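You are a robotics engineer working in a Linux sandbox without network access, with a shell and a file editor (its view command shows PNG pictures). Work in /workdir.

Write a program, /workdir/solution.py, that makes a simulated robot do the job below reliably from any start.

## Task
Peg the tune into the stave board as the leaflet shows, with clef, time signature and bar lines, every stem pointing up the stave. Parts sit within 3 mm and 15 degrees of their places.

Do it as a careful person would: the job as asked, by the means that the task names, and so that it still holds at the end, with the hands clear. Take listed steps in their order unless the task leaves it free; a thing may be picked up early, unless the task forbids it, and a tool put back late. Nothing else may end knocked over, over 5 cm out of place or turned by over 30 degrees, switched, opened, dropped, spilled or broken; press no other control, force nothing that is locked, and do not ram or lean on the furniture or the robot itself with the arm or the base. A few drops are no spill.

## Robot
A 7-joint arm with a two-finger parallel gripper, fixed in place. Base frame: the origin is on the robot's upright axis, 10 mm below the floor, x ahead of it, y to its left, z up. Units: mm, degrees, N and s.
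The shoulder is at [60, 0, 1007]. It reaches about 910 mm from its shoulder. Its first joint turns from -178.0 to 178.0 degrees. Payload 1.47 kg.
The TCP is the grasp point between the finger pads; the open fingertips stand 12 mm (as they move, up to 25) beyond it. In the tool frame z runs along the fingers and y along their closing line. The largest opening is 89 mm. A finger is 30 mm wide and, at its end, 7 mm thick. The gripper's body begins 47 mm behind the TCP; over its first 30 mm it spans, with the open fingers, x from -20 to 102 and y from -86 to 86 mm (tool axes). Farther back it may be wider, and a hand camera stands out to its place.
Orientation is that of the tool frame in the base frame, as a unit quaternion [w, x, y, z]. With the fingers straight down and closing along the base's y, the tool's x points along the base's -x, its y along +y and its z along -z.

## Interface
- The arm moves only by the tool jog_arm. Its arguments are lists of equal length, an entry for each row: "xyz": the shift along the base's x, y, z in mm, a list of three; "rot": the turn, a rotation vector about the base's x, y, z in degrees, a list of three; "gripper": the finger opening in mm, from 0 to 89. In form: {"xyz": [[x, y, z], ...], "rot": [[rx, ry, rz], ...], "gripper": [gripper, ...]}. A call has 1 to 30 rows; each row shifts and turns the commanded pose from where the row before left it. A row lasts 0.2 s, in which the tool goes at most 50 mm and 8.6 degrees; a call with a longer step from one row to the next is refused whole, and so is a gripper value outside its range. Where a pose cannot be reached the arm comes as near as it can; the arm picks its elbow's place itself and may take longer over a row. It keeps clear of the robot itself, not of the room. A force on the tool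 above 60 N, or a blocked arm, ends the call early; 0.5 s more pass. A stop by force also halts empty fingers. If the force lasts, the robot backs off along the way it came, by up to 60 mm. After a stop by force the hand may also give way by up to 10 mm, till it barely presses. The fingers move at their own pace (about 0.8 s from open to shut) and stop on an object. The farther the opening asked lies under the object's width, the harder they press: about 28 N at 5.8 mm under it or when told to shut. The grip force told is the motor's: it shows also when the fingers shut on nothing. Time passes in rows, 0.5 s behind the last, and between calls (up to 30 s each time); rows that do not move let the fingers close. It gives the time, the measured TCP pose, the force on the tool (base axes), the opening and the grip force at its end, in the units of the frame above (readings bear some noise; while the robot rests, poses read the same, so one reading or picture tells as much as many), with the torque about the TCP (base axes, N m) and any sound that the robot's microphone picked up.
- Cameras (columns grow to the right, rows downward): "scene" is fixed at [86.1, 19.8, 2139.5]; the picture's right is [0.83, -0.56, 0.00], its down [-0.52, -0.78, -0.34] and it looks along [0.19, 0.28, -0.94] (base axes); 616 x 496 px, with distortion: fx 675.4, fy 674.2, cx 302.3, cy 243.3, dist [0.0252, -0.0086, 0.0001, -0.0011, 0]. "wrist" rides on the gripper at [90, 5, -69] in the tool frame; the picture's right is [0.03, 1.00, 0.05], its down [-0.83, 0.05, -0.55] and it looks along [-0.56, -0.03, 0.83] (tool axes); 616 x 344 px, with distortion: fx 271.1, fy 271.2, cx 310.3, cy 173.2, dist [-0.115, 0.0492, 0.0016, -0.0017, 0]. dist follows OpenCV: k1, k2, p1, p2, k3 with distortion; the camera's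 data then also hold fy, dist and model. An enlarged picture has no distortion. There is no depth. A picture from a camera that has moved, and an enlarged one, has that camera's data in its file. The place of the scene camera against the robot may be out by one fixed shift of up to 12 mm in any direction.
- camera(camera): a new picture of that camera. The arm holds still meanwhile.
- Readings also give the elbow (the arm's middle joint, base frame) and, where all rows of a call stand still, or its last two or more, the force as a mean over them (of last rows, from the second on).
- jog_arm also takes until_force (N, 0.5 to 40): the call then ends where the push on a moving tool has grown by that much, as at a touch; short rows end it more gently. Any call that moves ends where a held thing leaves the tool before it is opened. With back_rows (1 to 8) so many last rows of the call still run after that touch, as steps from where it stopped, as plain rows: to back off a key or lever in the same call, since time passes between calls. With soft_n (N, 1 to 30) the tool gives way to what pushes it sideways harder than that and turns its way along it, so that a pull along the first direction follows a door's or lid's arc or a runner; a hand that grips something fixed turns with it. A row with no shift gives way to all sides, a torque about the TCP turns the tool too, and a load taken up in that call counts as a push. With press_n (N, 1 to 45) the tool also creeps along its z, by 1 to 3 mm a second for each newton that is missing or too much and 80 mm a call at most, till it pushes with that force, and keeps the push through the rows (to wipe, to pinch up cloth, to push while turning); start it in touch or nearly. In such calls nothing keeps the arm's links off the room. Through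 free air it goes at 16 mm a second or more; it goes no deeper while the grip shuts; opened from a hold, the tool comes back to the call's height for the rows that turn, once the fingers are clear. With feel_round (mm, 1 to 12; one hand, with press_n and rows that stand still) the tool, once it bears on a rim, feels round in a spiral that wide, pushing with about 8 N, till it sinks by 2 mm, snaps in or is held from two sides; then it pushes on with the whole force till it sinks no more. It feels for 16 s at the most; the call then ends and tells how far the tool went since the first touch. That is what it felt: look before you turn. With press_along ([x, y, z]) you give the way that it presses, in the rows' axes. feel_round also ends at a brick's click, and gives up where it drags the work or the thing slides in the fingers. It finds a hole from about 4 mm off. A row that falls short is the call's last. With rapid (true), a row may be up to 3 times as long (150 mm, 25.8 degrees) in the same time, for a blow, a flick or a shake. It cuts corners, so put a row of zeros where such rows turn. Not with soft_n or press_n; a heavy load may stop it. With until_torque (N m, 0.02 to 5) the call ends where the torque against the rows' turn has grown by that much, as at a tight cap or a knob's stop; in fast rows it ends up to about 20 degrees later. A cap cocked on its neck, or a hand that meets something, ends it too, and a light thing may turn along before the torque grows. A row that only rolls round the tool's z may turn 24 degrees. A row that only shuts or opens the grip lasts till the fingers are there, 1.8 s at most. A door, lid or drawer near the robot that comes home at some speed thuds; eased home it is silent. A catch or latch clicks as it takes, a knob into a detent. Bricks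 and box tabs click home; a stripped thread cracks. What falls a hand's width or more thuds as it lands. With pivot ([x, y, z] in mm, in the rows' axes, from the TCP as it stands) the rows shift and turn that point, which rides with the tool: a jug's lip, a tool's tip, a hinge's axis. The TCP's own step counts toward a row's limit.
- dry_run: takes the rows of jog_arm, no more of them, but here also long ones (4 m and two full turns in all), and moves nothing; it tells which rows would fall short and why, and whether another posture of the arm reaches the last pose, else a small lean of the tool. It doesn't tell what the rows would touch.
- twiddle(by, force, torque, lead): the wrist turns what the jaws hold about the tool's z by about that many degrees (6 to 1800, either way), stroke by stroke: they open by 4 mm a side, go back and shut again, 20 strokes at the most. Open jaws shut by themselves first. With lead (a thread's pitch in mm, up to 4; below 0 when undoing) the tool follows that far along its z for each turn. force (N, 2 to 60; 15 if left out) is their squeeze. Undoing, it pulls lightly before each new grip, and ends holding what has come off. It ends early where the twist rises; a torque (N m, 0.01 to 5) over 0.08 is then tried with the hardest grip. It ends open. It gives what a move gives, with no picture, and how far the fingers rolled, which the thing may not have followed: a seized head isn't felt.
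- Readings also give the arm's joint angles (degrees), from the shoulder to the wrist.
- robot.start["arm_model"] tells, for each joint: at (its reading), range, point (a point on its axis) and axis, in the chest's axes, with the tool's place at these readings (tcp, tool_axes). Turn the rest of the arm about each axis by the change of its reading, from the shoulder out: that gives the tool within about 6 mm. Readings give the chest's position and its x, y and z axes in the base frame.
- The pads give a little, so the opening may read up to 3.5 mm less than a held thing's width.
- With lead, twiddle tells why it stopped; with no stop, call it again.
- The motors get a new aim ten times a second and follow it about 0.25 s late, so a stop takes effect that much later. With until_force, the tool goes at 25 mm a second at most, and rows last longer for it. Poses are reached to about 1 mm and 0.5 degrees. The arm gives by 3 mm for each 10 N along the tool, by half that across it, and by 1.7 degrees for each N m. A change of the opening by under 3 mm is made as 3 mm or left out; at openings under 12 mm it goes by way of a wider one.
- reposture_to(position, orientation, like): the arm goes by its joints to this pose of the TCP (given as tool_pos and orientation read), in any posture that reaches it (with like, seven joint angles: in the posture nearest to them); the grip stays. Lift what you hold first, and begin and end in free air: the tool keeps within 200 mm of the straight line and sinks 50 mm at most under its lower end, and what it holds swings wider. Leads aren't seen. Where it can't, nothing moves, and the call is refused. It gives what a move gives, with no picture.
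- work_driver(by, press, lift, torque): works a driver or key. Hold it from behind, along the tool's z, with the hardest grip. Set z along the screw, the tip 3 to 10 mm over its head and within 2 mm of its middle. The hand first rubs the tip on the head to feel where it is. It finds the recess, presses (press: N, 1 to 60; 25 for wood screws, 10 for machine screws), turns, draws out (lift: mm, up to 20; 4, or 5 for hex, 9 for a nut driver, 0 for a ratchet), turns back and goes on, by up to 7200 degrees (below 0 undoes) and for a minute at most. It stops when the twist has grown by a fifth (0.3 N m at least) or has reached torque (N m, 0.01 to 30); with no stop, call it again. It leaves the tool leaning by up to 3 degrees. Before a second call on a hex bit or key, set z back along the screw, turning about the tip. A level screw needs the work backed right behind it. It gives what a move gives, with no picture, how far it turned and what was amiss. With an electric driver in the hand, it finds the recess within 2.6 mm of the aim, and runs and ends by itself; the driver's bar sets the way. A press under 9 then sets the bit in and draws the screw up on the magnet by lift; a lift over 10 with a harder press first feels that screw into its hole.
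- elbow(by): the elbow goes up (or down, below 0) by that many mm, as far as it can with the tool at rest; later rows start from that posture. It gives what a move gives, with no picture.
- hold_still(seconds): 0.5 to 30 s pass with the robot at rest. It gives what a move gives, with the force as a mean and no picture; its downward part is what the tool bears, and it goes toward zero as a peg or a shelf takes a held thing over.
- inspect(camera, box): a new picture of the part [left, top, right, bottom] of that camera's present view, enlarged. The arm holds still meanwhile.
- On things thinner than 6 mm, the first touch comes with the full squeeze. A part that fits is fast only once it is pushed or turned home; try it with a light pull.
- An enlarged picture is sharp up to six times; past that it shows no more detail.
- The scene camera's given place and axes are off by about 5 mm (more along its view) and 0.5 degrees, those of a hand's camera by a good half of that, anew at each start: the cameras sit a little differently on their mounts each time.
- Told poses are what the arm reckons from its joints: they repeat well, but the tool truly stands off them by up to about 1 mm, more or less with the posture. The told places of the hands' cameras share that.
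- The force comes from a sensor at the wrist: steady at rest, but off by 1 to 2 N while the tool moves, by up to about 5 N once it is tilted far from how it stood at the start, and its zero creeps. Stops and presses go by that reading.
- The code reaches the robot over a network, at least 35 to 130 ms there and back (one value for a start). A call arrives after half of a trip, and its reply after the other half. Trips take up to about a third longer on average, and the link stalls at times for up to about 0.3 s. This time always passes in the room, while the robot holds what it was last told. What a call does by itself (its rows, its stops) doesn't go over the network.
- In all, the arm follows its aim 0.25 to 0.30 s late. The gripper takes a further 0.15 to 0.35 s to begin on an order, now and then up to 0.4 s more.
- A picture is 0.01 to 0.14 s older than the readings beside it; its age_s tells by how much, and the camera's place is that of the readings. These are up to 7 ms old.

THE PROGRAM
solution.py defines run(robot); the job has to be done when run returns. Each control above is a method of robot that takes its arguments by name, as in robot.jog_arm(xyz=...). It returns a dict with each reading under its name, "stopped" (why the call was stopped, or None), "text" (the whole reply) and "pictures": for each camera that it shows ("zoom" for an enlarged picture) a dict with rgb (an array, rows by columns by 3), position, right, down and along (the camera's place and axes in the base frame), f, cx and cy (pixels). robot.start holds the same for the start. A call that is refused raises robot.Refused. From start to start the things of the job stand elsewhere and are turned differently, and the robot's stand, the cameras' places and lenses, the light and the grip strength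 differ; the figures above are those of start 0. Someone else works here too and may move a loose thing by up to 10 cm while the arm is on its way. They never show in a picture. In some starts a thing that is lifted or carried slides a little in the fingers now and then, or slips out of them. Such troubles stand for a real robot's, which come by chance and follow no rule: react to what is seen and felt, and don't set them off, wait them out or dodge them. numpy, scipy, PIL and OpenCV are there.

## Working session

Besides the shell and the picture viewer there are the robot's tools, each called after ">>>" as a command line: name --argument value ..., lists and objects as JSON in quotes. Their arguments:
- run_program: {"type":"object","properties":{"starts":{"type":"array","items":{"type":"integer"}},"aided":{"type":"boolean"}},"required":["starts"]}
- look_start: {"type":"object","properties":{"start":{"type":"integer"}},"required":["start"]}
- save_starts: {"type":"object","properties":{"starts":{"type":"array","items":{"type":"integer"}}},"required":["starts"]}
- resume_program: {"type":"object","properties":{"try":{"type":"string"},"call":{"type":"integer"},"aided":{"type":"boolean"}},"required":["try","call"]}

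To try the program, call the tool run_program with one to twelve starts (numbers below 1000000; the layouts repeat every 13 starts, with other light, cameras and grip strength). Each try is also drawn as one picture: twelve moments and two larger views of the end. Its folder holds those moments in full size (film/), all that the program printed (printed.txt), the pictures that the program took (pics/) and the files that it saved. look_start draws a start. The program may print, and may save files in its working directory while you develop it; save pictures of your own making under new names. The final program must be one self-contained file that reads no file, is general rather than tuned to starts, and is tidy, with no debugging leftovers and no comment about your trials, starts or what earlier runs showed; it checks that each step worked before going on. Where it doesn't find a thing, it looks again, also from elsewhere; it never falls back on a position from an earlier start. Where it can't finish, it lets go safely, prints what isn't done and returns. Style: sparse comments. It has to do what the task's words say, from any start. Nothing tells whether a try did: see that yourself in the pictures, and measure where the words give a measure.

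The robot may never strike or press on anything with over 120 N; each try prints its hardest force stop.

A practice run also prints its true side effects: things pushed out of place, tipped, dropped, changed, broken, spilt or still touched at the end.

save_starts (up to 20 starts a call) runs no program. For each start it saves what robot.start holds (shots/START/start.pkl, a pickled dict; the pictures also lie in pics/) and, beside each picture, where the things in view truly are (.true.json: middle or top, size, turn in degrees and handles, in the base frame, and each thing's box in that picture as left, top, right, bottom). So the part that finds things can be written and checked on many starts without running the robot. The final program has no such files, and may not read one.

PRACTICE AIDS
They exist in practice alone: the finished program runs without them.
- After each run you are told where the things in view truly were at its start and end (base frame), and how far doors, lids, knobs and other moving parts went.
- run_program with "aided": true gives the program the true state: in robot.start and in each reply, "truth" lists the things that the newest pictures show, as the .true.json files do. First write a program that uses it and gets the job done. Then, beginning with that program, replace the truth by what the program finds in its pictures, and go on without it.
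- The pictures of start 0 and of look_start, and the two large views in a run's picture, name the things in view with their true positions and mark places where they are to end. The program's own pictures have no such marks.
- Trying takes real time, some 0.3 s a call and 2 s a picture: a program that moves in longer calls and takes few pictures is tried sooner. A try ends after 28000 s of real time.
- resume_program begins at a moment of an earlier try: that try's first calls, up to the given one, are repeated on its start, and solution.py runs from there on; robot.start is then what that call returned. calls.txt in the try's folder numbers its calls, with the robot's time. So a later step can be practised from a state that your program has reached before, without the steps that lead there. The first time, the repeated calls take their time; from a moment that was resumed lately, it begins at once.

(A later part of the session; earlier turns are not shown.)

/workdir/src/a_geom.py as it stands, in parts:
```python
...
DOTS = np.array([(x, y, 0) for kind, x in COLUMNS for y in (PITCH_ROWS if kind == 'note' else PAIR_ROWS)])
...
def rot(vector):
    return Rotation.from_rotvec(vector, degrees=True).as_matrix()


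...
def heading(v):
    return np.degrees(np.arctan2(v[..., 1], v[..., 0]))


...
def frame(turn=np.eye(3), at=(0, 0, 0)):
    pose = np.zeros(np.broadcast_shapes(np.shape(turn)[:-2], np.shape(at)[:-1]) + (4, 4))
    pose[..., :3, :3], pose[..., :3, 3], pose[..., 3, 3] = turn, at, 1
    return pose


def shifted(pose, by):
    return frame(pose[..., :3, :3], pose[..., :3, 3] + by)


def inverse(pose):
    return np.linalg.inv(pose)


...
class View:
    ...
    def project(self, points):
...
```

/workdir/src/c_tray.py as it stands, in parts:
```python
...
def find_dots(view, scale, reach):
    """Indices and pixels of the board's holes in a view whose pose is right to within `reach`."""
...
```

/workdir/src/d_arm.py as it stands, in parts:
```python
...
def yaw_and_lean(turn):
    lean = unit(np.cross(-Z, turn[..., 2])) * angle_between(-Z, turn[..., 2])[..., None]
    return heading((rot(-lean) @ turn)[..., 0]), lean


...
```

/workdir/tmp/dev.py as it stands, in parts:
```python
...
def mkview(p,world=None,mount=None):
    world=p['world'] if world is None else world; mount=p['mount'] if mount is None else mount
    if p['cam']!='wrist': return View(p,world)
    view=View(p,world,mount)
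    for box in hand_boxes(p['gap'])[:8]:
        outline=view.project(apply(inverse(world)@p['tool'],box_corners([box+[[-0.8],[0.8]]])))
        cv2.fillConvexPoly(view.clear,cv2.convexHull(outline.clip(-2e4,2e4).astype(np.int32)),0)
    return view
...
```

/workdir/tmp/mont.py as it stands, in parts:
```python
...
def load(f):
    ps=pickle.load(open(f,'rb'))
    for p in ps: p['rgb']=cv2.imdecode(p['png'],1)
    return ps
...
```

```bash
cd /workdir && cat src/d_arm.py src/f_job.py
```

```text
# ---------------------------------------------------------------- the arm

WIDE = 89.
FINGER_HALF = 15.3
FINGER_BOXES = 4


def fingertip(opening):
    """How far the fingertips stand beyond the TCP; they swing on 55 mm links."""
    return np.sqrt(55 ** 2 - (opening / 2 - 9) ** 2) - 30


def hand_boxes(opening, shut=None):
    """Boxes round the hand in the tool frame; the fingers' boxes take in their way from `opening` to `shut`."""
    shut = opening if shut is None else shut
    inner, outer, tip = shut / 2, opening / 2, fingertip(np.clip(18, shut, opening))
    side = [((-FINGER_HALF, inner, tip - 50), (FINGER_HALF, outer + 7, tip)),
            ((-FINGER_HALF, inner, tip - 52), (FINGER_HALF, outer + 13, tip - 17)),
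            ((-FINGER_HALF, inner + 2, tip - 64), (FINGER_HALF, outer + 26, tip - 46)),
            ((-20, inner / 2, -90), (20, outer + 42, tip - 58))]
    boxes = [box for low, high in side
             for box in ((low, high), ((low[0], -high[1], low[2]), (high[0], -low[1], high[2])))]
    return np.array(boxes + [((-39, -56, -150), (39, 56, -66)), ((78, -11, -100), (116, 21, -60)),
                             ((39, -4, -150), (108, 14, -88)), ((-48, -62, -205), (48, 62, -150))], float)


def box_edges(box, spacing):
    axes = [np.linspace(a, b, int((b - a) / spacing) + 2) for a, b in zip(*box)]
    points = np.stack(np.meshgrid(*axes), -1).reshape(-1, 3)
    return points[((points == box[0]) | (points == box[1])).sum(1) >= 2]


def box_corners(boxes):
    return np.concatenate([box_edges(box, np.inf) for box in boxes])


def box_distance(points, box):
    """Signed distance from points to an axis-parallel box."""
    out = np.maximum(box[0] - points, points - box[1])
    return norm(np.maximum(out, 0)) + np.minimum(out.max(-1), 0)


def tool_turn(yaw, lean):
    """The downward tool with its camera towards `yaw`, then turned by the level rotation vector `lean`."""
    return rot(lean) @ rot(np.multiply.outer(yaw, Z)) @ DOWN


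def yaw_and_lean(turn):
    lean = unit(np.cross(-Z, turn[..., 2])) * angle_between(-Z, turn[..., 2])[..., None]
    return heading((rot(-lean) @ turn)[..., 0]), lean


class Kinematics:
    def __init__(self, start):
        model, chest = start['arm_model'], np.array(start['chest position'])
        self.zero = np.array(model['at'])
        self.points = np.array(model['point']) + chest
        self.axes = unit(np.array(model['axis']))
        self.tool = frame(np.array(model['tool_axes']).T, model['tcp'] + chest)
        self.low, self.high = (np.array(model['range']) + (8, -8)).T
        self.low[[2, 3]], self.high[2] = (-45, 40), 45

    def forward(self, joints):
        chain, points, axes = frame(at=np.zeros((len(joints), 3))), [], []
        for point, axis, angle in zip(self.points, self.axes, (joints - self.zero).T):
            points.append(apply(chain, point[None])[:, 0])
            axes.append(chain[:, :3, :3] @ axis)
            turn = rot(np.outer(angle, axis))
            chain = chain @ frame(turn, point - turn @ point)
        return chain @ self.tool, np.stack(points, 1), np.stack(axes, 1)

    def bearing(self, poses):
        return heading(poses[..., :3, 3] - 245 * poses[..., :3, 2] - self.points[0])

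    def solve(self, poses):
        """Elbow-up joint angles for poses in the base frame, the joints' places, and which poses are reached."""
        joints = np.tile([0., 25, 0, 95, 0, 65, 0], (len(poses), 1))
        joints[:, 0] = self.bearing(poses)
        joints[:, 6] = wrap(joints[:, 0] - yaw_and_lean(poses[:, :3, :3])[0])
        ease = np.array([1, 1, 0.25, 1, 1, 1, 1])
        for _ in range(22):
            tool, points, axes = self.forward(joints)
            error = np.hstack([(poses[:, :3, 3] - tool[:, :3, 3]) / 300,
                               np.radians(rotvec(poses[:, :3, :3] @ tool[:, :3, :3].transpose(0, 2, 1)))])
            effect = np.concatenate([np.cross(axes, tool[:, None, :3, 3] - points) / 300, axes], 2) * ease[:, None]
            step = effect @ np.linalg.solve(effect.transpose(0, 2, 1) @ effect + 0.002 * np.eye(6), error[..., None])
            step = np.degrees(step[..., 0]) * ease
            step *= np.minimum(1, 20 / (np.abs(step).max(1, keepdims=True) + 1e-9))
            joints = np.clip(joints + step, self.low, self.high)
        reached = (norm(error) < 0.004) & (norm((points[:, 5] - points[:, 0])[:, :2]) > 150)
        return joints, points, reached & (np.abs(joints[:, 4]) < 110)


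class Arm:
    """The robot's controls, in the working frame `world`."""

    def __init__(self, robot):
        self.robot, self.state = robot, robot.start
        self.world, self.mount = np.eye(4), np.eye(4)
        self.opening = WIDE
        self.kinematics = Kinematics(robot.start)
        self.lens = View(robot.start['pictures']['wrist'], self.pose)

    @property
    def pose(self):
        w, x, y, z = self.state['orientation']
        return inverse(self.world) @ frame(Rotation.from_quat([x, y, z, w]).as_matrix(), self.state['tool_pos'])

    @property
    def gap(self):
        return self.state['finger_gap']

    @property
    def force(self):
        return np.array(self.state['contact_force']) @ self.world[:3, :3]

    def reach(self, poses):
        """The strain of each pose (infinite where it is out of reach) and the joints' places."""
        joints, points, reached = self.kinematics.solve(self.world @ poses)
        strain = (np.maximum(np.abs(joints[:, 6]) - 115, 0) / 40 + np.maximum(60 - joints[:, 3], 0) / 25
                  + np.maximum(np.abs(joints[:, 4]) - 60, 0) / 40 + np.maximum(25 - joints[:, 5], 0) / 25)
        return np.where(reached, strain, np.inf), apply(inverse(self.world), points)

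    def path(self, start, goal, step=45.):
        """Poses from start to goal, turning the way that keeps the last joint off its stops."""
        ends = self.world @ np.array([start, goal])
        yaws, leans = yaw_and_lean(ends[:, :3, :3])
        bearings = self.kinematics.bearing(ends)
        swing = wrap(yaws[1] - yaws[0])
        if abs(swing) > 5 or abs(bearings[1] - bearings[0]) > 5:
            swing = np.diff(bearings + wrap(yaws - bearings))[0]
        turning = np.hypot(1.1 * swing, 1.1 * norm(leans[1] - leans[0]))
        share = np.linspace(0, 1, int(max(norm(goal[:3, 3] - start[:3, 3]) / step, turning / 8)) + 2)[1:]
        turns = tool_turn(yaws[0] + share * swing, leans[0] + np.outer(share, leans[1] - leans[0]))
        return inverse(self.world) @ frame(turns, ends[0, :3, 3] + np.outer(share, ends[1, :3, 3] - ends[0, :3, 3]))

    def follow(self, poses, rest=0, **options):
        """Runs through the poses; tells whether it got through them without a stop."""
        poses = self.world @ np.concatenate([[self.pose], poses])
        rows = []
        for before, after in zip(poses, poses[1:]):
            shift, turn = after[:3, 3] - before[:3, 3], rotvec(after[:3, :3] @ before[:3, :3].T)
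            count = int(max(norm(shift) / 49, norm(turn) / 8.4)) + 1
            rows += [((shift / count).round(4).tolist(), (turn / count).round(4).tolist())] * count
        rows += [([0, 0, 0], [0, 0, 0])] * rest
        for first in range(0, len(rows), 30):
            shifts, turns = zip(*rows[first:first + 30])
            self.state = self.robot.jog_arm(xyz=list(shifts), rot=list(turns),
                                            gripper=[float(self.opening)] * len(shifts), **options)
            if self.state['stopped']:
                return False
        return True

    def move(self, goal, step=45., rest=0, **options):
        return self.follow(self.path(self.pose, goal, step), rest, **options)

    def settle(self, goal, tolerance=0.3):
        for _ in range(3):
            miss = inverse(self.pose) @ goal
            if norm(apply(miss, 25 * Z) - 25 * Z) < tolerance and norm(rotvec(miss[:3, :3])) < 0.5:
                return
            self.move(goal, 10, rest=1)

    def grip(self, opening):
        self.opening = float(np.clip(opening, 0, WIDE))
        self.follow([self.pose], rest=2)

    def rest(self, seconds=0.5):
        self.state = self.robot.hold_still(seconds=seconds)

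    def mend_posture(self):
        """Brings the elbow back up where it has wandered off to a side."""
        pose = self.world @ self.pose
        joints, _, reached = self.kinematics.solve(pose[None])
        now = np.array(self.state['joint angles'])
        elbows = self.kinematics.forward(np.array([joints[0], now]))[1][:, 3]
        if reached[0] and (norm(elbows[0] - elbows[1]) > 90 or np.abs(now - joints[0]).max() > 70):
            x, y, z, w = Rotation.from_matrix(pose[:3, :3]).as_quat()
            try:
                self.state = self.robot.reposture_to(position=pose[:3, 3].tolist(), orientation=[w, x, y, z],
                                                     like=joints[0].tolist())
            except self.robot.Refused:
                pass

    def picture(self, camera='wrist', around=None):
        """A picture, enlarged round the given points, with the fingers masked out."""
        if around is None:
            picture = self.robot.camera(camera=camera)['pictures'][camera]
        else:
            pixels = self.lens.project(apply(inverse(self.pose), around))
            size = self.lens.size
            half = size / 2 * np.clip((np.ptp(pixels, axis=0) / size).max(), 1 / 6, 0.95)
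            middle = np.clip((pixels.min(0) + pixels.max(0)) / 2, half, size - half)
            box = np.round([*(middle - half), *(middle + half)]).astype(int).tolist()
            picture = self.robot.inspect(camera=camera, box=box)['pictures']['zoom']
        if camera != 'wrist':
            return View(picture, self.world)
        view = View(picture, self.world, self.mount)
        for box in hand_boxes(self.gap)[:8]:
            outline = view.project(apply(self.pose, box_corners([box + [[-0.8], [0.8]]])))
            cv2.fillConvexPoly(view.clear, cv2.convexHull(outline.clip(-2e4, 2e4).astype(np.int32)), 0)
        return view


# ---------------------------------------------------------------- the job

CRUISE = 52.


def ball(centre, radius):
    return centre + radius * unit(np.array([p for p in itertools.product((-1., 0, 1), repeat=3) if any(p)]))


class Bench:
    """What is known of the table, and moving and looking safely above it."""

    def __init__(self, robot):
        self.arm = Arm(robot)
        self.scale = 1.
        self.cargo = np.zeros((0, 3))

    def room(self, poses, joints):
        """How far hand and forearm stay from the leaflet, which leans back behind the tray, and from the table."""
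        hand = apply(poses, box_corners(hand_boxes(WIDE)[8:]))
        wrist = np.stack([joints[:, 5], joints[:, 6] - 97 * poses[:, :3, 2], (joints[:, 3] + joints[:, 5]) / 2], 1)

        def from_leaflet(points):
            return (np.array([0, 100 * self.scale, TABLE_TOP]) - points) @ direction(90, 112)

        return np.minimum.reduce([from_leaflet(hand).min(1), from_leaflet(wrist).min(1) - 70,
                                  wrist[..., 2].min(1) - 100])

    def strain(self, poses):
        strain, joints = self.arm.reach(poses)
        return np.where(self.room(poses, joints) > 5, strain, np.inf)

    def raised(self, poses, level=CRUISE):
        points = np.concatenate([box_corners(hand_boxes(WIDE, 0)), self.cargo])
        lowest = apply(poses, points)[..., 2].min(-1)
        return shifted(poses, np.multiply.outer(np.maximum(level - lowest, 0), Z))

    def travel(self, goal, level=CRUISE):
        """Goes up, across and down to a pose."""
        arm = self.arm
        start, end = self.raised(arm.pose, level), self.raised(goal, level)
        across = self.raised(arm.path(start, end), level)
        bow = np.sin(np.linspace(0, np.pi, len(across) + 1)[1:]) ** 2
        for depth in (0, 60, 120, 180):
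            route = shifted(across, np.outer(np.sqrt(bow), -depth * Y))
            if self.room(route, arm.reach(route)[1]).min() > 0:
                break
        arm.follow(np.concatenate([arm.path(arm.pose, start, 25), route, arm.path(end, goal, 25)]), rest=1)
        if norm(arm.pose[:3, 3] - goal[:3, 3]) > 5:
            raise Trouble('the arm did not get to its goal')

    def viewpoints(self, target, radius, eyes):
        """For each camera place the easiest tool pose that shows the target clear of the fingers, and its cost."""
        arm = self.arm
        yaw, lean = yaw_and_lean(arm.pose[:3, :3])
        options = np.array(list(itertools.product(np.arange(0, 360, 20) + yaw, (-15, 0, 15, 30, 45), (-20, 0, 20))))
        turns = tool_turn(options[:, 0], np.zeros(3)) @ rot(options[:, [2, 1]] @ [X, Y])
        owner = np.repeat(np.arange(len(eyes)), len(turns))
        turns = np.tile(turns, (len(eyes), 1, 1))
        poses = frame(turns, eyes[owner] - turns @ arm.lens.eye)
        pixels = arm.lens.project(apply(inverse(poses), target + (ball(0, radius) * (1, 1, 0.3))))
        fingers = arm.lens.project(np.array([(FINGER_HALF, side * WIDE / 2, 14) for side in (-1, 1)]))
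        hidden = (pixels[..., 1] > fingers[:, 1].min()) & (np.abs(pixels[..., 0] - fingers[:, 0].mean())
                                                           > 0.38 * np.ptp(fingers[:, 0]))
        good = (arm.lens.shows(pixels, 6) & ~hidden).all(1) & (self.raised(poses)[:, 2, 3] <= poses[:, 2, 3])
        poses, owner = poses[good], owner[good]
        results = [(np.inf, None)] * len(eyes)
        if len(poses):
            cost = self.strain(poses) + norm(rotvec(poses[:, :3, :3] @ arm.pose[:3, :3].T)) / 120
            cost += angle_between(poses[:, :3, 2], -Z) / 150
            for index in np.argsort(-cost):
                results[owner[index]] = (cost[index], poses[index])
        return results

    def look(self, target, radius, eye):
        """A picture of the target from about this camera place, or from as near to it as the arm gets."""
        shoulder = apply(inverse(self.arm.world), self.arm.kinematics.points[0])
        inward = unit((shoulder - eye) * (1, 1, 0))
        for offset in (0 * Z, 30 * Z, 60 * inward, 70 * Z - 60 * inward, 130 * inward + 30 * Z, 220 * inward + 60 * Z):
            cost, pose = self.viewpoints(target, radius, (eye + offset)[None])[0]
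            if np.isfinite(cost):
                self.arm.opening = WIDE
                self.travel(pose)
                return self.arm.picture(around=target + ball(0, radius) * (1, 1, 0.3))
        raise Trouble('there is no viewpoint within reach')

    def find_tray(self):
        """Places the working frame roughly, from a picture of each camera."""
        arm = self.arm
        arm.world = np.eye(4)
        scene = arm.picture('scene')
        heights = np.arange(580, 830, 60.)
        rough, quality = match_tray(scene, scene.eye[2] - heights)
        if quality < 0.35:
            raise Trouble('the tray is not in the picture')
        arm.world = rough
        above = frame(tool_turn(90, 30 * X), (0, -110, 350))
        arm.follow(np.concatenate([arm.path(arm.pose, self.raised(arm.pose, 300)),
                                   arm.path(self.raised(arm.pose, 300), above)]), rest=1)
        arm.world = np.eye(4)
        wrist = arm.picture()
        near, quality = match_tray(wrist, (wrist.eye[2] - rough[2, 3]) * np.array([0.8, 0.87, 0.94, 1.02, 1.1]))
        if quality < 0.5:
            raise Trouble('the hand camera does not see the tray')
        # A tray of nominal size seems as far from each camera as the true one, divided by the kit's scale.
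        self.scale = (scene.eye[2] - wrist.eye[2]) / (scene.eye[2] - rough[2, 3] - wrist.eye[2] + near[2, 3])
        arm.world = frame(near[:3, :3], wrist.eye + self.scale * (near[:3, 3] - wrist.eye))

    def calibrate(self):
        """Measures the board and the hand camera's mounting from pictures of the board's holes."""
        arm = self.arm
        views, sightings = [], []
        for x, azimuth, zenith, distance, radius in ((0, 90, 5, 400, 150), (-150, 0, 30, 280, 85),
                                                     (-120, 180, 25, 230, 65), (20, 190, 40, 270, 65),
                                                     (150, 100, 10, 220, 65), (120, -10, 35, 250, 65)):
            target = np.array([x, -15., 0])
            view = self.look(target, radius, target + distance * direction(azimuth, zenith))
            dots, pixels = find_dots(view, self.scale, 25 if len(views) < 2 else 12)
            if len(dots) < 14:
                continue
            views.append(view)
            sightings.append((dots, pixels))
            if len(views) >= 2:
                arm.world, self.scale, arm.mount, error = adjust_board(views, sightings, arm.world, self.scale,
                                                                       np.eye(4), True)
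            else:
                offset = (view.on_level(pixels, 0) - DOTS[dots] * self.scale).mean(0)
                arm.world = arm.world @ frame(at=offset)
        if len(views) < 5 or error > 0.3:
            raise Trouble("the board's holes were not found")
```

```bash
cd /workdir && cat exp/rec.py exp/e3.py tmp/dev.py tmp/mont.py; ls runs runs/007_start0; cat runs/007_start0/log.txt | tail -30
```

```text
import pickle, time, traceback, sys
np.set_printoptions(suppress=True, precision=2, linewidth=200)
PICS=[]; CALLS=[]; LOGF=[]
def log(*a):
    if not LOGF: LOGF.append(open('log.txt','w'))
    print(*a,file=LOGF[0],flush=True)
class Spy:
    def __init__(s,robot):
        s.r=robot; s.start=robot.start; s.Refused=robot.Refused; s.last=robot.start; s.tag=''; s.bench=None; s.verbose=False; s.n=0; s.truth=None
    def __getattr__(s,name):
        f=getattr(s.r,name)
        def call(**kw):
            s.n+=1
            try: r=f(**kw)
            except s.Refused as e:
                log('   #%d REFUSED'%s.n,name,e); raise
            if name in('camera','inspect'):
                p=dict(next(iter(r['pictures'].values()))); p['png']=cv2.imencode('.png',p.pop('rgb'))[1]
                a=s.bench.arm
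                p.update(tag=s.tag,cam=kw['camera'],truth=r.get('truth'),tool=a.world@a.pose,gap=a.gap,world=a.world,mount=a.mount,scale=s.bench.scale,n=s.n,q=s.last['joint angles'])
                PICS.append(p); s.truth=r.get('truth')
            elif name!='dry_run':
                s.last=r; CALLS.append((s.n,name,kw,r['text']))
                extra=[l for l in r['text'].split('\n') if not l.startswith(('time_s','tool_pos','orientation','contact_force','wrist_torque','finger_','joint','elbow','chest','stopped in row','mean force','stops so far'))]
                stop=(r['stopped'] or '').replace("the force on the tool changed by as much as was asked; the commanded pose now lies on the row's line, as far along as the tool got",'touch')
                if s.verbose or extra or stop or name=='reposture_to':
                    W=s.bench.arm.world
                    log('   #%d'%s.n,name[:4],r['time_s'],{k:(np.round(v,2).tolist()) for k,v in kw.items() if k not in('xyz','rot','gripper','like','orientation','position')} or '',apply(inverse(W),np.array(r['tool_pos'])),'F',(np.array(r['contact_force'])@W[:3,:3]).round(1),'gap',r['finger_gap'],r['finger_force'],np.round(r['joint angles']).astype(int).tolist(),extra or '',stop)
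            return r
        return call
def dump(extra=None):
    pickle.dump(PICS,open('pics.pkl','wb')); pickle.dump(CALLS,open('calls.pkl','wb'))
    if extra is not None: pickle.dump(extra,open('extra.pkl','wb'))
def run(robot):
    spy=Spy(robot); b=Bench(spy); spy.bench=b; arm=b.arm
    try:
        spy.tag='tray'; b.find_tray()
        spy.tag='calib0'; b.calibrate(); log('fine',arm.world[:3,3],heading(arm.world[:3,0]),b.scale,arm.mount[:3,3],rotvec(arm.mount[:3,:3]),arm.state['time_s'])
        spy.tag='calib'
        rng=np.random.default_rng(1)
        for x,yaws in ((-150,(-20,30,90,150,200)),(0,(220,180,135,90,45,0,-40)),(150,(-30,30,90,150,190))):
            for yaw in yaws:
                for k in range(2):
                    for tr in range(20):
                        pitch,roll,dist=rng.uniform(-20,55),rng.uniform(-30,30),rng.uniform(180,280)
                        R=tool_turn(yaw,np.zeros(3))@rot([roll,pitch,0]); t=np.array([x,-20,0.])
                        ray=unit(arm.lens.rays(np.array([308+rng.uniform(-80,80),rng.uniform(90,170)])))
                        P=frame(R,t-R@(arm.lens.eye+ray*dist))
                        if b.strain(P[None])[0]<1.2 and b.raised(P,35)[2,3]<=P[2,3]: break
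                    else: continue
                    try: b.travel(P)
                    except Trouble: continue
                    arm.picture(around=t+ball(0,55)*(1,1,.3)); arm.mend_posture()
        spy.verbose=True
        for x in (-150,150):
            arm.opening=18
            b.travel(frame(tool_turn(90,np.zeros(3)),(x,-10,33)))
            arm.move(shifted(arm.pose,-14*Z),.7,until_force=2); arm.rest()
        spy.verbose=False
        spy.tag='leaf'
        for x in (120,-120):
            arm.opening=89
            b.travel(frame(tool_turn(90,55*X),(x,-80,260))); arm.picture()
    except Exception: traceback.print_exc()
    finally: dump()
import sys,pickle,os,json,time,glob; sys.path.insert(0,'/workdir/tmp')
from mont import mont,load,bgr
exec(''.join(open(f).read() for f in sorted(glob.glob('/workdir/src/*.py'))))
np.set_printoptions(suppress=True, precision=2, linewidth=170)
def mkview(p,world=None,mount=None):
    world=p['world'] if world is None else world; mount=p['mount'] if mount is None else mount
    if p['cam']!='wrist': return View(p,world)
    view=View(p,world,mount)
    for box in hand_boxes(p['gap'])[:8]:
        outline=view.project(apply(inverse(world)@p['tool'],box_corners([box+[[-0.8],[0.8]]])))
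        cv2.fillConvexPoly(view.clear,cv2.convexHull(outline.clip(-2e4,2e4).astype(np.int32)),0)
    return view
def draw(view,items,gamma=.6,crop=None,k=1):
    im=(255*(view.rgb[...,::-1]/255)**gamma).astype(np.uint8).copy()
    im[cv2.morphologyEx(view.clear,cv2.MORPH_GRADIENT,np.ones((2,2),np.uint8))>0]=(255,100,0)
    im=cv2.resize(im,None,fx=k,fy=k,interpolation=cv2.INTER_CUBIC)
    for (shape,pose),col in zip(items,[(0,255,0),(0,0,255),(255,0,255)]*9):
        i,w=visible_edges(shape,pose,view,())
        for u in view.project(apply(pose,shape.points[i])): cv2.circle(im,tuple(np.round(((u+.5)*k-.5)*16).astype(int)),12,col,-1,cv2.LINE_AA,4)
    if crop:
        shape,pose=items[0]; u=view.project(apply(pose,shape.vertices))*k; c=(u.min(0)+u.max(0))/2
        im=cv2.getRectSubPix(im,(crop,crop),tuple(map(float,c)))
    return im
KIND={'quarter note':'quarter','half note':'half','whole note':'whole','treble clef':'clef','time signature':'time','bar line':'bar'}
def recal(ps):
    c=[p for p in ps if p['tag'] in('calib',) or p['tag'][0]=='part']; w,s,m=ps[-1]['world'],ps[-1]['scale'],ps[-1]['mount']
    vs=[mkview(p,w,m) for p in c]; sg=[find_dots(v,s,6) for v in vs]
    k=[i for i in range(len(vs)) if len(sg[i][0])>12]
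    return adjust_board([vs[i] for i in k],[sg[i] for i in k],w,s,np.eye(4),True)
def compare(shape,pose,world,t):
    P=world@pose; c=apply(P,(shape.vertices.min(0)+shape.vertices.max(0))/2)
    return c-t['centre'],angle_between(P[:3,2],Z)-t['tilt'],wrap(heading(P[:3,0])-t['yaw'],360 if shape.kind in('quarter','half') else 180)
import cv2,numpy as np,sys,glob,os
def mont(files,out,cols=4,crop=None,scale=1.0,gamma=1.0):
    ims=[]
    for f in files:
        i=cv2.imread(f) if isinstance(f,str) else f
        if crop: i=i[crop[1]:crop[3],crop[0]:crop[2]]
        if gamma!=1: i=(255*(i/255.)**gamma).astype(np.uint8)
        if scale!=1: i=cv2.resize(i,None,fx=scale,fy=scale,interpolation=cv2.INTER_AREA if scale<1 else cv2.INTER_CUBIC)
        i=i.copy()
        if isinstance(f,str): cv2.putText(i,os.path.basename(f)[:-4],(3,14),0,.45,(0,255,255),1)
        ims.append(i)
    h=max(i.shape[0] for i in ims);w=max(i.shape[1] for i in ims)
    rows=(len(ims)+cols-1)//cols
    M=np.zeros((rows*h,cols*w,3),np.uint8)
    for k,i in enumerate(ims): M[k//cols*h:k//cols*h+i.shape[0],k%cols*w:k%cols*w+i.shape[1]]=i
    cv2.imwrite(out,M)
import pickle
def load(f):
    ps=pickle.load(open(f,'rb'))
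    for p in ps: p['rgb']=cv2.imdecode(p['png'],1)
    return ps
def bgr(p): return np.ascontiguousarray(p['rgb'][:,:,::-1])
runs:
002_start1
003_start0
005_start0
006_start0
006_start20
006_start3
007_start0
007_start20
007_start3

runs/007_start0:
calls.pkl
calls.txt
film
film.png
log.txt
pics
pics.pkl
printed.txt
solution.py
fine [447.57 533.59 758.45] -41.68984975239643 0.9628495305061989 [ 2.59 -0.19  3.63] [-0.03 -0.24  0.  ] 24.1
   #84 jog_ 116.0  [-149.96  -10.21   33.05] F [ 0.3 -0.5  0.1] gap 18.0 0.1 [67, 54, 0, 65, 0, 61, 18]  
   #85 jog_ 120.0 {'until_force': 2} [-150.04  -10.42   24.75] F [ 0.5 -0.2  0.8] gap 18.0 0.1 [67, 55, 0, 66, 0, 60, 18]  stopped in row 17: touch
   #86 hold 121.1 {'seconds': 0.5} [-150.04  -10.42   24.75] F [ 0.6 -0.7  0.7] gap 18.0 0.0 [67, 54, 0, 66, 0, 60, 18]  
   #87 jog_ 124.3  [149.76 -10.69  33.05] F [ 0.2 -0.6  0.1] gap 18.0 0.1 [42, 47, -1, 78, 1, 56, -8]  
   #88 jog_ 128.0 {'until_force': 2} [149.7  -10.47  24.75] F [ 0.3 -0.7  0.4] gap 18.0 0.2 [42, 48, -1, 78, 1, 55, -8]  stopped in row 16: touch
   #89 hold 129.0 {'seconds': 0.5} [149.78 -10.41  24.75] F [ 0.2 -1.   1.4] gap 18.0 0.1 [42, 48, -1, 78, 1, 55, -8]  
```

View /workdir/runs/007_start0/film.png

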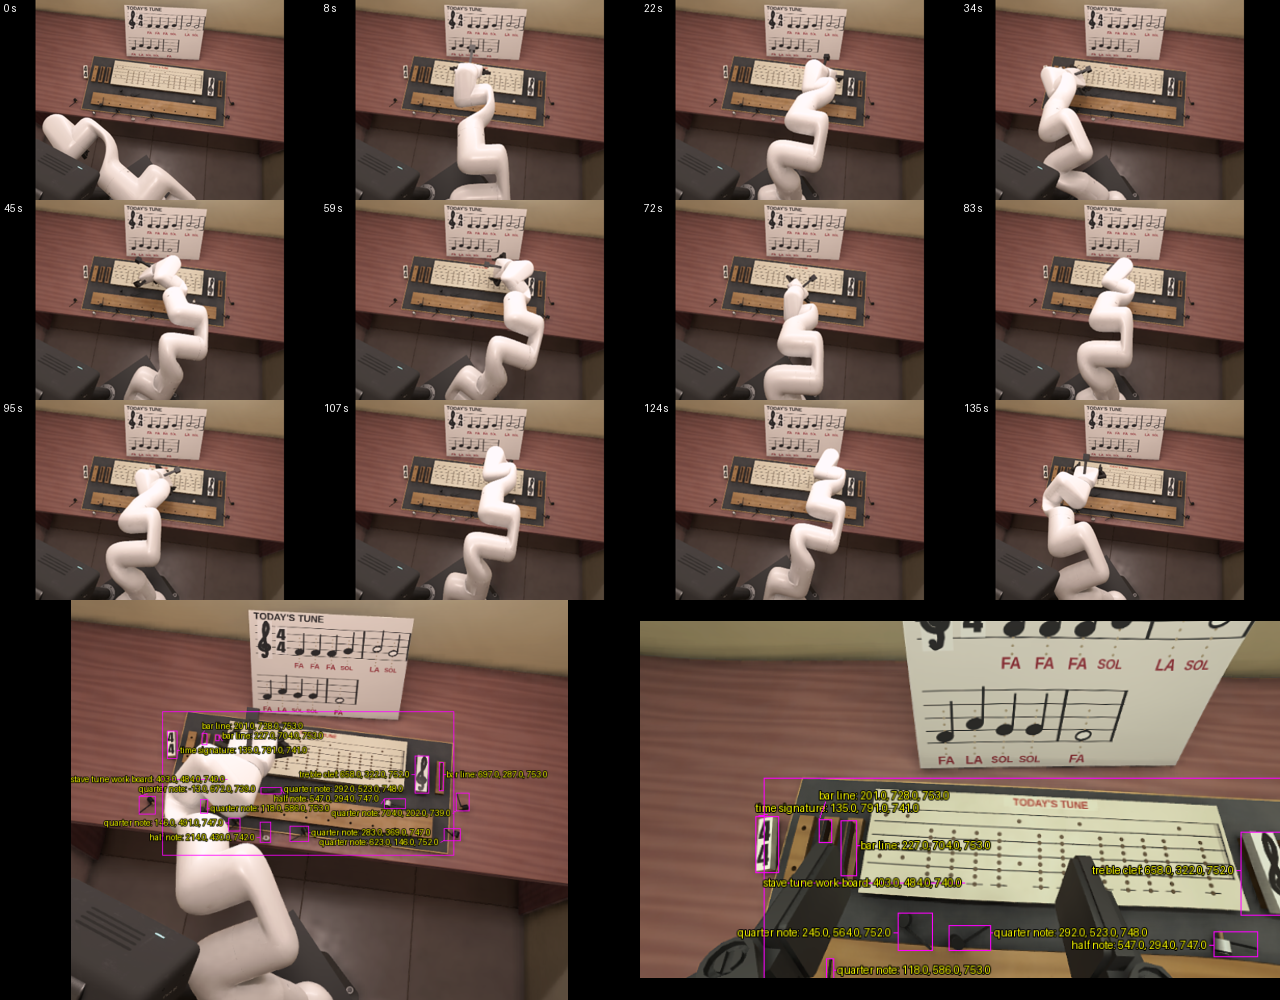

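```bash
cd /workdir && tail -8 runs/007_start3/log.txt; tail -8 runs/007_start20/log.txt; head -1 runs/007_start3/log.txt runs/007_start20/log.txt
cat > tmp/ba2.py <<'E'
exec(open('/workdir/tmp/dev.py').read())
def run(st):
    ps=load(f'/workdir/runs/007_start{st}/pics.pkl')
    c=[p for p in ps if p['tag'] in('calib','calib0')]
    w,s,m=ps[-1]['world'],ps[-1]['scale'],ps[-1]['mount']
    vs=[mkview(p,w,m) for p in c]; sg=[find_dots(v,s,9) for v in vs]
    k=[i for i in range(len(vs)) if len(sg[i][0])>12]
    c,vs,sg=[[a[i] for i in k] for a in (c,vs,sg)]
    lens=ps[1]
    base=[(v.focal.copy(),v.centre.copy()) for v in vs]
    def fit(free,sel=None,slack=0.25,verbose=True):
        sel=range(len(vs)) if sel is None else sel
        # p: world 3, yaw, tilt2, scale, mount 6, focal
        sig=np.array([1e3,1e3,1e3,1e3, free.get('tilt',1e-4),free.get('tilt',1e-4),3, 4,4,4,.5,.5,.5,free.get('f',1e-4)])
        def un(p): return w@frame(rot([p[4],p[5],p[3]]),p[:3]), s*(1+p[6]/100), frame(rot(p[10:13]),p[7:10])
        def res(p):
            W,S,M=un(p); out=[]; sl=p[14:].reshape(-1,3)
            for j,i in enumerate(sel):
                v=vs[i]; v.pose=shifted(inverse(W)@v.told@M,sl[j]); v.focal=base[i][0]*(1+p[13]/100)
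                out.append((v.project(DOTS[sg[i][0]]*S)-sg[i][1]).ravel()/.3)
            return np.concatenate(out+[sl.ravel()/slack,p[:14]/sig])
        r=least_squares(res,np.zeros(14+3*len(sel)),loss='soft_l1',f_scale=2,x_scale='jac')
        W,S,M=un(r.x); sl=r.x[14:].reshape(-1,3)
        if verbose: print(st,free,len(sel),'W',W[:3,3],'yaw %.3f'%heading(W[:3,0]),'tilt',r.x[4:6].round(3),'s %.4f'%S,'M',r.x[7:13],'f%.2f'%r.x[13],'px %.3f'%(.3*np.median(abs(r.fun))),'slack',sl.std(0))
        return W,S,M,sl
    fit({},[i for i in range(len(c)) if c[i]['tag']=='calib0'])
    fit({}); W,S,M,sl=fit({'f':2}); fit({'f':2,'tilt':1})
    t=[t for t in ps[-1]['truth'] if t['name']=='stave board'] if ps[-1]['truth'] else None
    print(t)
    return c,vs,sg,sl,W
if __name__=='__main__':
  for st in (0,3,20):
    c,vs,sg,sl,W=run(st)
    if st==3:
        for p,d,g in zip(c,sl,sg):
            T=inverse(W)@p['tool']; y,l=yaw_and_lean(T[:3,:3]); print(np.round(p['q']).astype(int),T[:3,3].round(),int(y),len(g[0]),d)
E
time python3 tmp/ba2.py
```

```text
   #40 repo 63.8  [-40.55  16.36 107.26] F [ 0.4 -0.5 -0.3] gap 88.8 0.0 [17, 24, 0, 103, -24, 67, -102]  
   #75 repo 111.7  [176.48  19.06 137.76] F [0.1 0.3 0.3] gap 88.8 0.1 [-24, 39, 0, 74, 18, 92, -28]  
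   #86 jog_ 130.9  [-151.04  -10.11   32.36] F [0.2 0.1 0.2] gap 17.6 0.0 [1, 25, 20, 117, -13, 40, 28]  
   #87 jog_ 134.6 {'until_force': 2} [-150.84   -9.91   23.86] F [0.  0.1 0.7] gap 17.6 0.0 [2, 26, 20, 117, -14, 39, 29]  stopped in row 15: touch
   #88 hold 135.8 {'seconds': 0.5} [-150.93   -9.81   23.86] F [0.1 0.1 0.6] gap 17.6 0.0 [2, 26, 20, 117, -14, 39, 29]  
   #89 jog_ 139.1  [150.44 -10.4   32.66] F [0.1 0.1 0.2] gap 17.6 0.0 [-23, 22, 10, 120, -6, 38, -11]  
   #90 jog_ 142.8 {'until_force': 2} [150.35 -10.3   23.86] F [0.  0.3 0.6] gap 17.6 0.0 [-23, 24, 9, 120, -6, 37, -11]  stopped in row 16: touch
   #91 hold 144.0 {'seconds': 0.5} [150.35 -10.2   23.86] F [0.1 0.1 0.3] gap 17.6 0.1 [-23, 24, 9, 120, -6, 37, -11]  
fine [460.11 499.7  741.43] -48.25936919224439 0.9331357030421881 [0.42 0.9  7.77] [-0.34 -0.35  0.23] 24.4
   #52 repo 74.8  [  -8.92 -114.54  126.07] F [ 0.3  0.4 -0.1] gap 88.9 0.1 [55, 8, -2, 133, -78, 15, 85]  
   #85 jog_ 121.1  [-149.06  -10.41   31.97] F [-0.1  0.1 -0.1] gap 18.0 0.1 [57, 53, 10, 70, -10, 57, 28]  
   #86 jog_ 124.6 {'until_force': 2} [-149.82  -10.81   25.17] F [-0.4  0.3  0.2] gap 18.0 0.0 [58, 54, 10, 70, -10, 57, 28]  stopped in row 15: touch
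   #87 hold 125.6 {'seconds': 0.5} [-149.75  -10.73   25.07] F [-0.   0.3  0.1] gap 18.0 0.1 [58, 54, 10, 70, -10, 57, 28]  
   #88 jog_ 128.8  [150.69  -9.42  33.07] F [-0.2  0.3  0. ] gap 18.0 0.2 [31, 43, 8, 88, -8, 50, 1]  
   #89 jog_ 132.6 {'until_force': 2} [150.74  -9.2   24.97] F [-0.2  0.2  0.2] gap 18.0 0.1 [31, 44, 8, 88, -8, 49, 1]  stopped in row 16: touch
   #90 hold 133.6 {'seconds': 0.5} [150.74  -9.2   24.97] F [-0.3 -0.   1.1] gap 18.0 0.0 [31, 44, 8, 88, -8, 49, 1]  
==> runs/007_start3/log.txt <==
fine [559.26  31.46 757.34] -88.57616316040595 0.9378031514343902 [-0.37 -0.25 -0.17] [-0.18  0.15  0.04] 26.7

==> runs/007_start20/log.txt <==
fine [460.11 499.7  741.43] -48.25936919224439 0.9331357030421881 [0.42 0.9  7.77] [-0.34 -0.35  0.23] 24.4
0 {} 6 W [447.59 533.57 758.41] yaw -41.691 tilt [-0. -0.] s 0.9629 M [ 2.62 -0.19  3.67 -0.03 -0.24  0.  ] f0.00 px 0.040 slack [0.08 0.12 0.06]
0 {} 40 W [448.44 534.02 758.09] yaw -41.666 tilt [ 0. -0.] s 0.9630 M [ 2.71 -1.14  3.74  0.01 -0.21 -0.01] f0.00 px 0.069 slack [0.16 0.16 0.23]
0 {'f': 2} 40 W [448.44 534.02 758.08] yaw -41.665 tilt [ 0. -0.] s 0.9628 M [ 2.7  -1.13  3.43  0.01 -0.21 -0.01] f0.16 px 0.068 slack [0.16 0.16 0.22]
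0 {'f': 2, 'tilt': 1} 40 W [448.44 534.02 758.11] yaw -41.660 tilt [ 0.09 -0.08] s 0.9628 M [ 2.51 -1.1   3.35  0.02 -0.16 -0.01] f0.19 px 0.062 slack [0.16 0.15 0.27]
[]
3 {} 6 W [559.25  31.46 757.42] yaw -88.577 tilt [0. 0.] s 0.9378 M [-0.38 -0.24 -0.24 -0.18  0.15  0.04] f0.00 px 0.048 slack [0.09 0.13 0.21]
3 {} 40 W [559.    31.34 755.44] yaw -88.564 tilt [0. 0.] s 0.9379 M [-0.28 -0.67  1.55 -0.14  0.12  0.01] f-0.00 px 0.080 slack [0.19 0.29 0.28]
3 {'f': 2} 40 W [559.    31.34 755.44] yaw -88.564 tilt [0. 0.] s 0.9379 M [-0.28 -0.67  1.57 -0.14  0.12  0.01] f-0.01 px 0.081 slack [0.19 0.29 0.28]
3 {'f': 2, 'tilt': 1} 40 W [559.01  31.33 755.51] yaw -88.584 tilt [0.19 0.05] s 0.9379 M [-0.18 -0.48  1.48 -0.09  0.1   0.02] f0.04 px 0.067 slack [0.21 0.29 0.27]
[]
[ 24 -20 -18 122  -8  61   8] [  7. -54. 320.] 90 98 [ 0.41 -0.43  0.13]
[ 19 -14  -9 144 -15  37  39] [-27. -82. 164.] 70 45 [ 0.21 -0.16 -0.56]
[ 30   1   3 136 -15  31  42] [-211.  -85.  123.] 90 47 [ 0.07 -0.34  0.03]
[ 27 -11  -6 151  -2  25   0] [-121. -109.  121.] 110 47 [ 0.22 -0.48 -0.06]
[ 18   3 -38 132  21  36 -58] [174. -40. 130.] 110 42 [ 0.08 -0.1   0.07]
[ 11  -5 -41 143  -1  26 -11] [ 244. -109.  118.] 70 52 [ 0.16 -0.41 -0.08]
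[ 32  46 -18  63  14  99 125] [-193.   11.  136.] -20 22 [0.2  0.07 0.23]
[ 56  37 -24  89  -8  82 145] [-206.  -50.   97.] -20 22 [-0.01  0.34  0.26]
[ 39  56 -13  49  -8  98  88] [-226.   50.  115.] 30 24 [0.05 0.61 0.43]
[ 52  -9 -20 149 -66  34 144] [-139. -109.  117.] 30 26 [ 0.15 -0.07 -0.45]
[ 58  -5 -42 138 -15  30  26] [-95. -34. 154.] 89 34 [ 0.27  0.1  -0.13]
[ 40  32 -40  87  42  85 -10] [-151.   32.  174.] 89 27 [0.12 0.28 0.28]
[ 89   7 -48 135 -40  36  12] [-226.  -94.  107.] 149 29 [0.02 0.39 0.58]
[ 80   8 -44 130 -16  36 -13] [-223.  -78.  114.] 150 28 [ 0.    0.14 -0.08]
[ 63  14 -36 110  -1  59 -83] [-201.  -32.  172.] -159 22 [ 0.05 -0.02  0.21]
[ 70  22 -36 104  -3  73 -76] [-226.  -82.  146.] -160 26 [-0.02  0.18 -0.01]
[  19   26  -39   99   44   84 -165] [ 32.  10. 158.] -140 25 [ 0.06 -0.12 -0.03]
[  58   34  -48  104    2   63 -120] [-41.  16. 108.] -140 34 [0.17 0.46 0.5 ]
[ -19   12    0  124   52   49 -147] [ 91.   3. 116.] 179 20 [-0.37 -0.2   0.21]
[  -9  -13   11  150   38   22 -122] [  6. -64. 145.] -179 20 [-0.32 -0.19 -0.41]
[-13 -17  12 150  46  31 -84] [  4. -78. 160.] 134 30 [-0.37 -0.56 -0.45]
[-19  -4  22 139  11  42 -52] [-11. -87. 111.] 135 28 [ 0.06 -0.3  -0.49]
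[  2  23  23 111 -36  65  43] [-80. -16.  86.] 90 47 [0.02 0.14 0.15]
[-13  22  27 104 -16  70  19] [-44.  -1. 131.] 89 37 [-0.13  0.04  0.05]
[-10 -24  18 167  14   6  39] [  13. -112.  139.] 45 33 [-0.29 -0.3  -0.48]
[-23  27  47 106 -36  79  82] [-41. -29. 118.] 44 28 [-0.15  0.25  0.04]
[-40  10  43 114 -13  54  98] [ 31.  18. 177.] 0 20 [-0.06  0.05 -0.15]
[ -7  25  42 103 -51  83 143] [-94.   0. 157.] 0 20 [0.14 0.31 0.12]
[-33  -4  35 141  24  35 112] [-15. -66. 114.] -40 26 [-0.41 -0.25 -0.3 ]
[-35   0  36 123   2  64 128] [ 17. -74. 167.] -39 28 [-0.2  -0.37 -0.4 ]
[-12  44  29  74 -40 101 140] [ 70.  33. 130.] -30 26 [0.18 0.11 0.26]
[ -7  43  26  84 -50  88 152] [59. 56. 86.] -29 26 [0.12 0.47 0.13]
[-46  -3  40 133 -18  48  64] [121. -74. 144.] 29 24 [ 0.11 -0.29  0.07]
[-40  11  41 119 -37  53  81] [112.   5. 156.] 30 24 [ 0.08  0.21 -0.03]
[-56  49  50  75 -12  91  -9] [176.  19. 140.] 90 37 [-0.36  0.27  0.12]
[-28  28  -1  96  20  78 -38] [203. -36. 111.] 89 42 [-0.07 -0.01  0.01]
[ -46   16   11  125   53   42 -138] [245. -39.  84.] 149 26 [-0.1   0.08  0.12]
[-19   7  14 125  -8  53 -62] [ 90. -56. 114.] 150 26 [-0.08 -0.25 -0.21]
[ -44   52   12   56   10  108 -135] [292. -40. 131.] -169 22 [0.02 0.18 0.22]
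[ -29    2   15  136  -13   30 -105] [161. -47. 112.] -169 18 [-0.26  0.11 -0.24]
20 {} 6 W [460.08 499.69 741.42] yaw -48.258 tilt [ 0. -0.] s 0.9331 M [ 0.42  0.95  7.78 -0.34 -0.35  0.23] f0.00 px 0.035 slack [0.09 0.16 0.1 ]
20 {} 40 W [460.5  499.49 741.36] yaw -48.205 tilt [ 0. -0.] s 0.9332 M [ 0.6   0.68  7.79 -0.32 -0.33  0.18] f0.00 px 0.069 slack [0.35 0.29 0.22]
20 {'f': 2} 40 W [460.5  499.48 741.35] yaw -48.203 tilt [ 0. -0.] s 0.9331 M [ 0.6   0.68  7.61 -0.31 -0.32  0.17] f0.10 px 0.068 slack [0.35 0.3  0.22]
20 {'f': 2, 'tilt': 1} 40 W [460.52 499.47 741.36] yaw -48.193 tilt [ 0.11 -0.08] s 0.9331 M [ 0.49  0.79  7.59 -0.29 -0.29  0.17] f0.12 px 0.063 slack [0.35 0.3  0.21]
[]
real	0m37.396s
user	1m1.777s
sys	0m0.950s
```

```bash
cd /workdir && cat exp/e2.py tmp/t_fit.py && python3 - <<'E'
import json,glob
for st in (0,1,2,3,6,7,8,9,10,12,17):
    f=sorted(glob.glob(f'shots/{st}/pics/*scene*.true.json')) or sorted(glob.glob(f'shots/{st}/*scene*.true.json'))
    t=json.load(open(f[0]))
    t=t if isinstance(t,list) else t.get('things',t)
    print(st,[(x['name'][:2],round(x.get('tilt',0))) for x in t if 'board' not in x['name']])
print(t[0])
E
```

```text
def run(robot):
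    spy=Spy(robot); b=Bench(spy); spy.bench=b; arm=b.arm
    try:
        spy.tag='tray'; b.find_tray(); print('rough',arm.world[:3,3],heading(arm.world[:3,0]),b.scale)
        spy.tag='calib'; b.calibrate(); print('fine',arm.world[:3,3],heading(arm.world[:3,0]),b.scale,arm.mount[:3,3],rotvec(arm.mount[:3,:3]),arm.state['time_s'])
        spy.tag='leaf'
        b.look(np.array([-20,220.,70]),230,np.array([-20,-60.,480])); arm.picture()
        spy.tag='survey'
        for y,xs in ((0,(-390,-130,130,390)),(-180,(390,195,0,-195,-390))):
            for x in xs:
                t=np.array([x,y,-20.])
                b.look(t,150,t+[-.15*x,0,340])
        print('survey',arm.state['time_s'])
        things={tuple(t['centre']):t for p in PICS for t in p['truth'] if t['name']!='stave board'}
        things=sorted(things.values(),key=lambda t:heading(np.array(t['centre'])))[::-1]
        print(len(things))
        for i,t in enumerate(things):
            c=apply(inverse(arm.world),np.array(t['centre']))
            spy.tag=('part',i,t)
            for az in (90,210,330):
                try: b.look(c+np.random.uniform(-8,8,3)*[1,1,0],48 if 'note' in t['name'] else 70,c+230*direction(az,27))
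                except Trouble as e: print('trouble',e,c,az)
            arm.mend_posture()
    except Exception: traceback.print_exc()
    finally: dump()
exec(open('/workdir/tmp/dev.py').read())
out=[];ims=[]
for run in sys.argv[1:]:
    ps=load(f'runs/{run}/pics.pkl'); world,s,mount,err=recal(ps); print(world[:3,3],s,mount[:3,3],rotvec(mount[:3,:3]),err)
    screens=[(cuboid(np.array(lo)*s,np.array(hi)*s,n),np.eye(4)) for n,lo,hi in FURNITURE[1:]]
    for i in range(16):
        q=[p for p in ps if p['tag'][0]=='part' and p['tag'][1]==i]
        if not q: continue
        t=q[0]['tag'][2]; shape=Shape(KIND[t['name']],s); t0=time.time()
        pics=[Edges(mkview(p,world,mount)) for p in q]
        near=apply(inverse(world),np.array(t['centre']))
        ev,sh,pose=fit_part(shape,pics,near,24 if shape.kind in('quarter','half') else 10,screens)
        print(i,shape.kind,t['tilt'],'ev %.0f share %.2f'%(ev,sh),*[np.round(x,1) for x in compare(shape,pose,world,t)],'%.1fs'%(time.time()-t0))
        out.append((run,i,shape.kind,pose,world,s,mount,sh)); ims.append(draw(pics[0].view,[(shape,pose)],crop=230))
pickle.dump(out,open('tmp/fits.pkl','wb')); mont(ims,'tmp/m1.png',8)
0 [('qu', 1), ('qu', 90), ('qu', 90), ('qu', 90), ('ha', 90), ('ha', 180), ('qu', 3), ('qu', 17), ('qu', 90), ('qu', 90), ('wh', 0), ('tr', 0), ('ti', 0), ('ba', 0), ('ba', 0), ('ba', 0)]
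1 [('qu', 90), ('qu', 90), ('qu', 90), ('qu', 90), ('ha', 97), ('ha', 4), ('qu', 3), ('qu', 3), ('qu', 90), ('qu', 90), ('wh', 0), ('tr', 0), ('ti', 0), ('ba', 0), ('ba', 0), ('ba', 0)]
2 [('qu', 90), ('qu', 90), ('qu', 90), ('qu', 90), ('ha', 98), ('ha', 90), ('qu', 3), ('qu', 90), ('qu', 4), ('qu', 4), ('wh', 0), ('tr', 0), ('ti', 0), ('ba', 0), ('ba', 0), ('ba', 0)]
3 [('qu', 18), ('qu', 90), ('qu', 90), ('qu', 97), ('ha', 90), ('ha', 90), ('qu', 90), ('qu', 90), ('qu', 90), ('qu', 90), ('wh', 0), ('tr', 16), ('ti', 90), ('ba', 0), ('ba', 0), ('ba', 0)]
6 [('qu', 90), ('qu', 90), ('qu', 90), ('qu', 1), ('ha', 4), ('ha', 90), ('qu', 90), ('qu', 90), ('qu', 90), ('qu', 4), ('wh', 0), ('tr', 0), ('ti', 0), ('ba', 0), ('ba', 0), ('ba', 7)]
7 [('qu', 90), ('qu', 90), ('qu', 90), ('qu', 90), ('ha', 90), ('ha', 90), ('qu', 90), ('qu', 89), ('qu', 90), ('qu', 97), ('wh', 0), ('tr', 0), ('ti', 86), ('ba', 0), ('ba', 0), ('ba', 0)]
8 [('qu', 90), ('qu', 90), ('qu', 0), ('qu', 98), ('ha', 98), ('ha', 90), ('qu', 90), ('qu', 90), ('qu', 7), ('qu', 4), ('wh', 0), ('tr', 0), ('ti', 0), ('ba', 0), ('ba', 0), ('ba', 0)]
9 [('qu', 20), ('qu', 90), ('qu', 90), ('qu', 1), ('ha', 90), ('ha', 90), ('qu', 98), ('qu', 90), ('qu', 1), ('qu', 90), ('wh', 0), ('tr', 0), ('ti', 0), ('ba', 0), ('ba', 0), ('ba', 0)]
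10 [('qu', 90), ('qu', 90), ('qu', 90), ('qu', 3), ('ha', 90), ('qu', 90), ('qu', 90), ('qu', 90), ('qu', 90), ('wh', 0), ('tr', 0), ('ti', 0), ('ba', 0), ('ba', 0), ('ba', 0)]
12 [('qu', 90), ('qu', 90), ('qu', 3), ('qu', 0), ('ha', 90), ('ha', 90), ('qu', 90), ('qu', 3), ('qu', 90), ('qu', 180), ('wh', 0), ('tr', 0), ('ti', 3), ('ba', 0), ('ba', 0), ('ba', 0)]
17 [('qu', 90), ('qu', 90), ('qu', 4), ('qu', 6), ('ha', 13), ('ha', 90), ('qu', 90), ('qu', 90), ('qu', 90), ('qu', 90), ('wh', 0), ('tr', 0), ('ti', 0), ('ba', 0), ('ba', 0), ('ba', 0)]
{'name': 'quarter note', 'centre': [159.0, 520.0, 734.0], 'size': [19.0, 56.0, 26.0], 'yaw': -144.0, 'tilt': 90, 'foot_top_z': [719.0, 749.0], 'box': [211, 331, 231, 354]}
```

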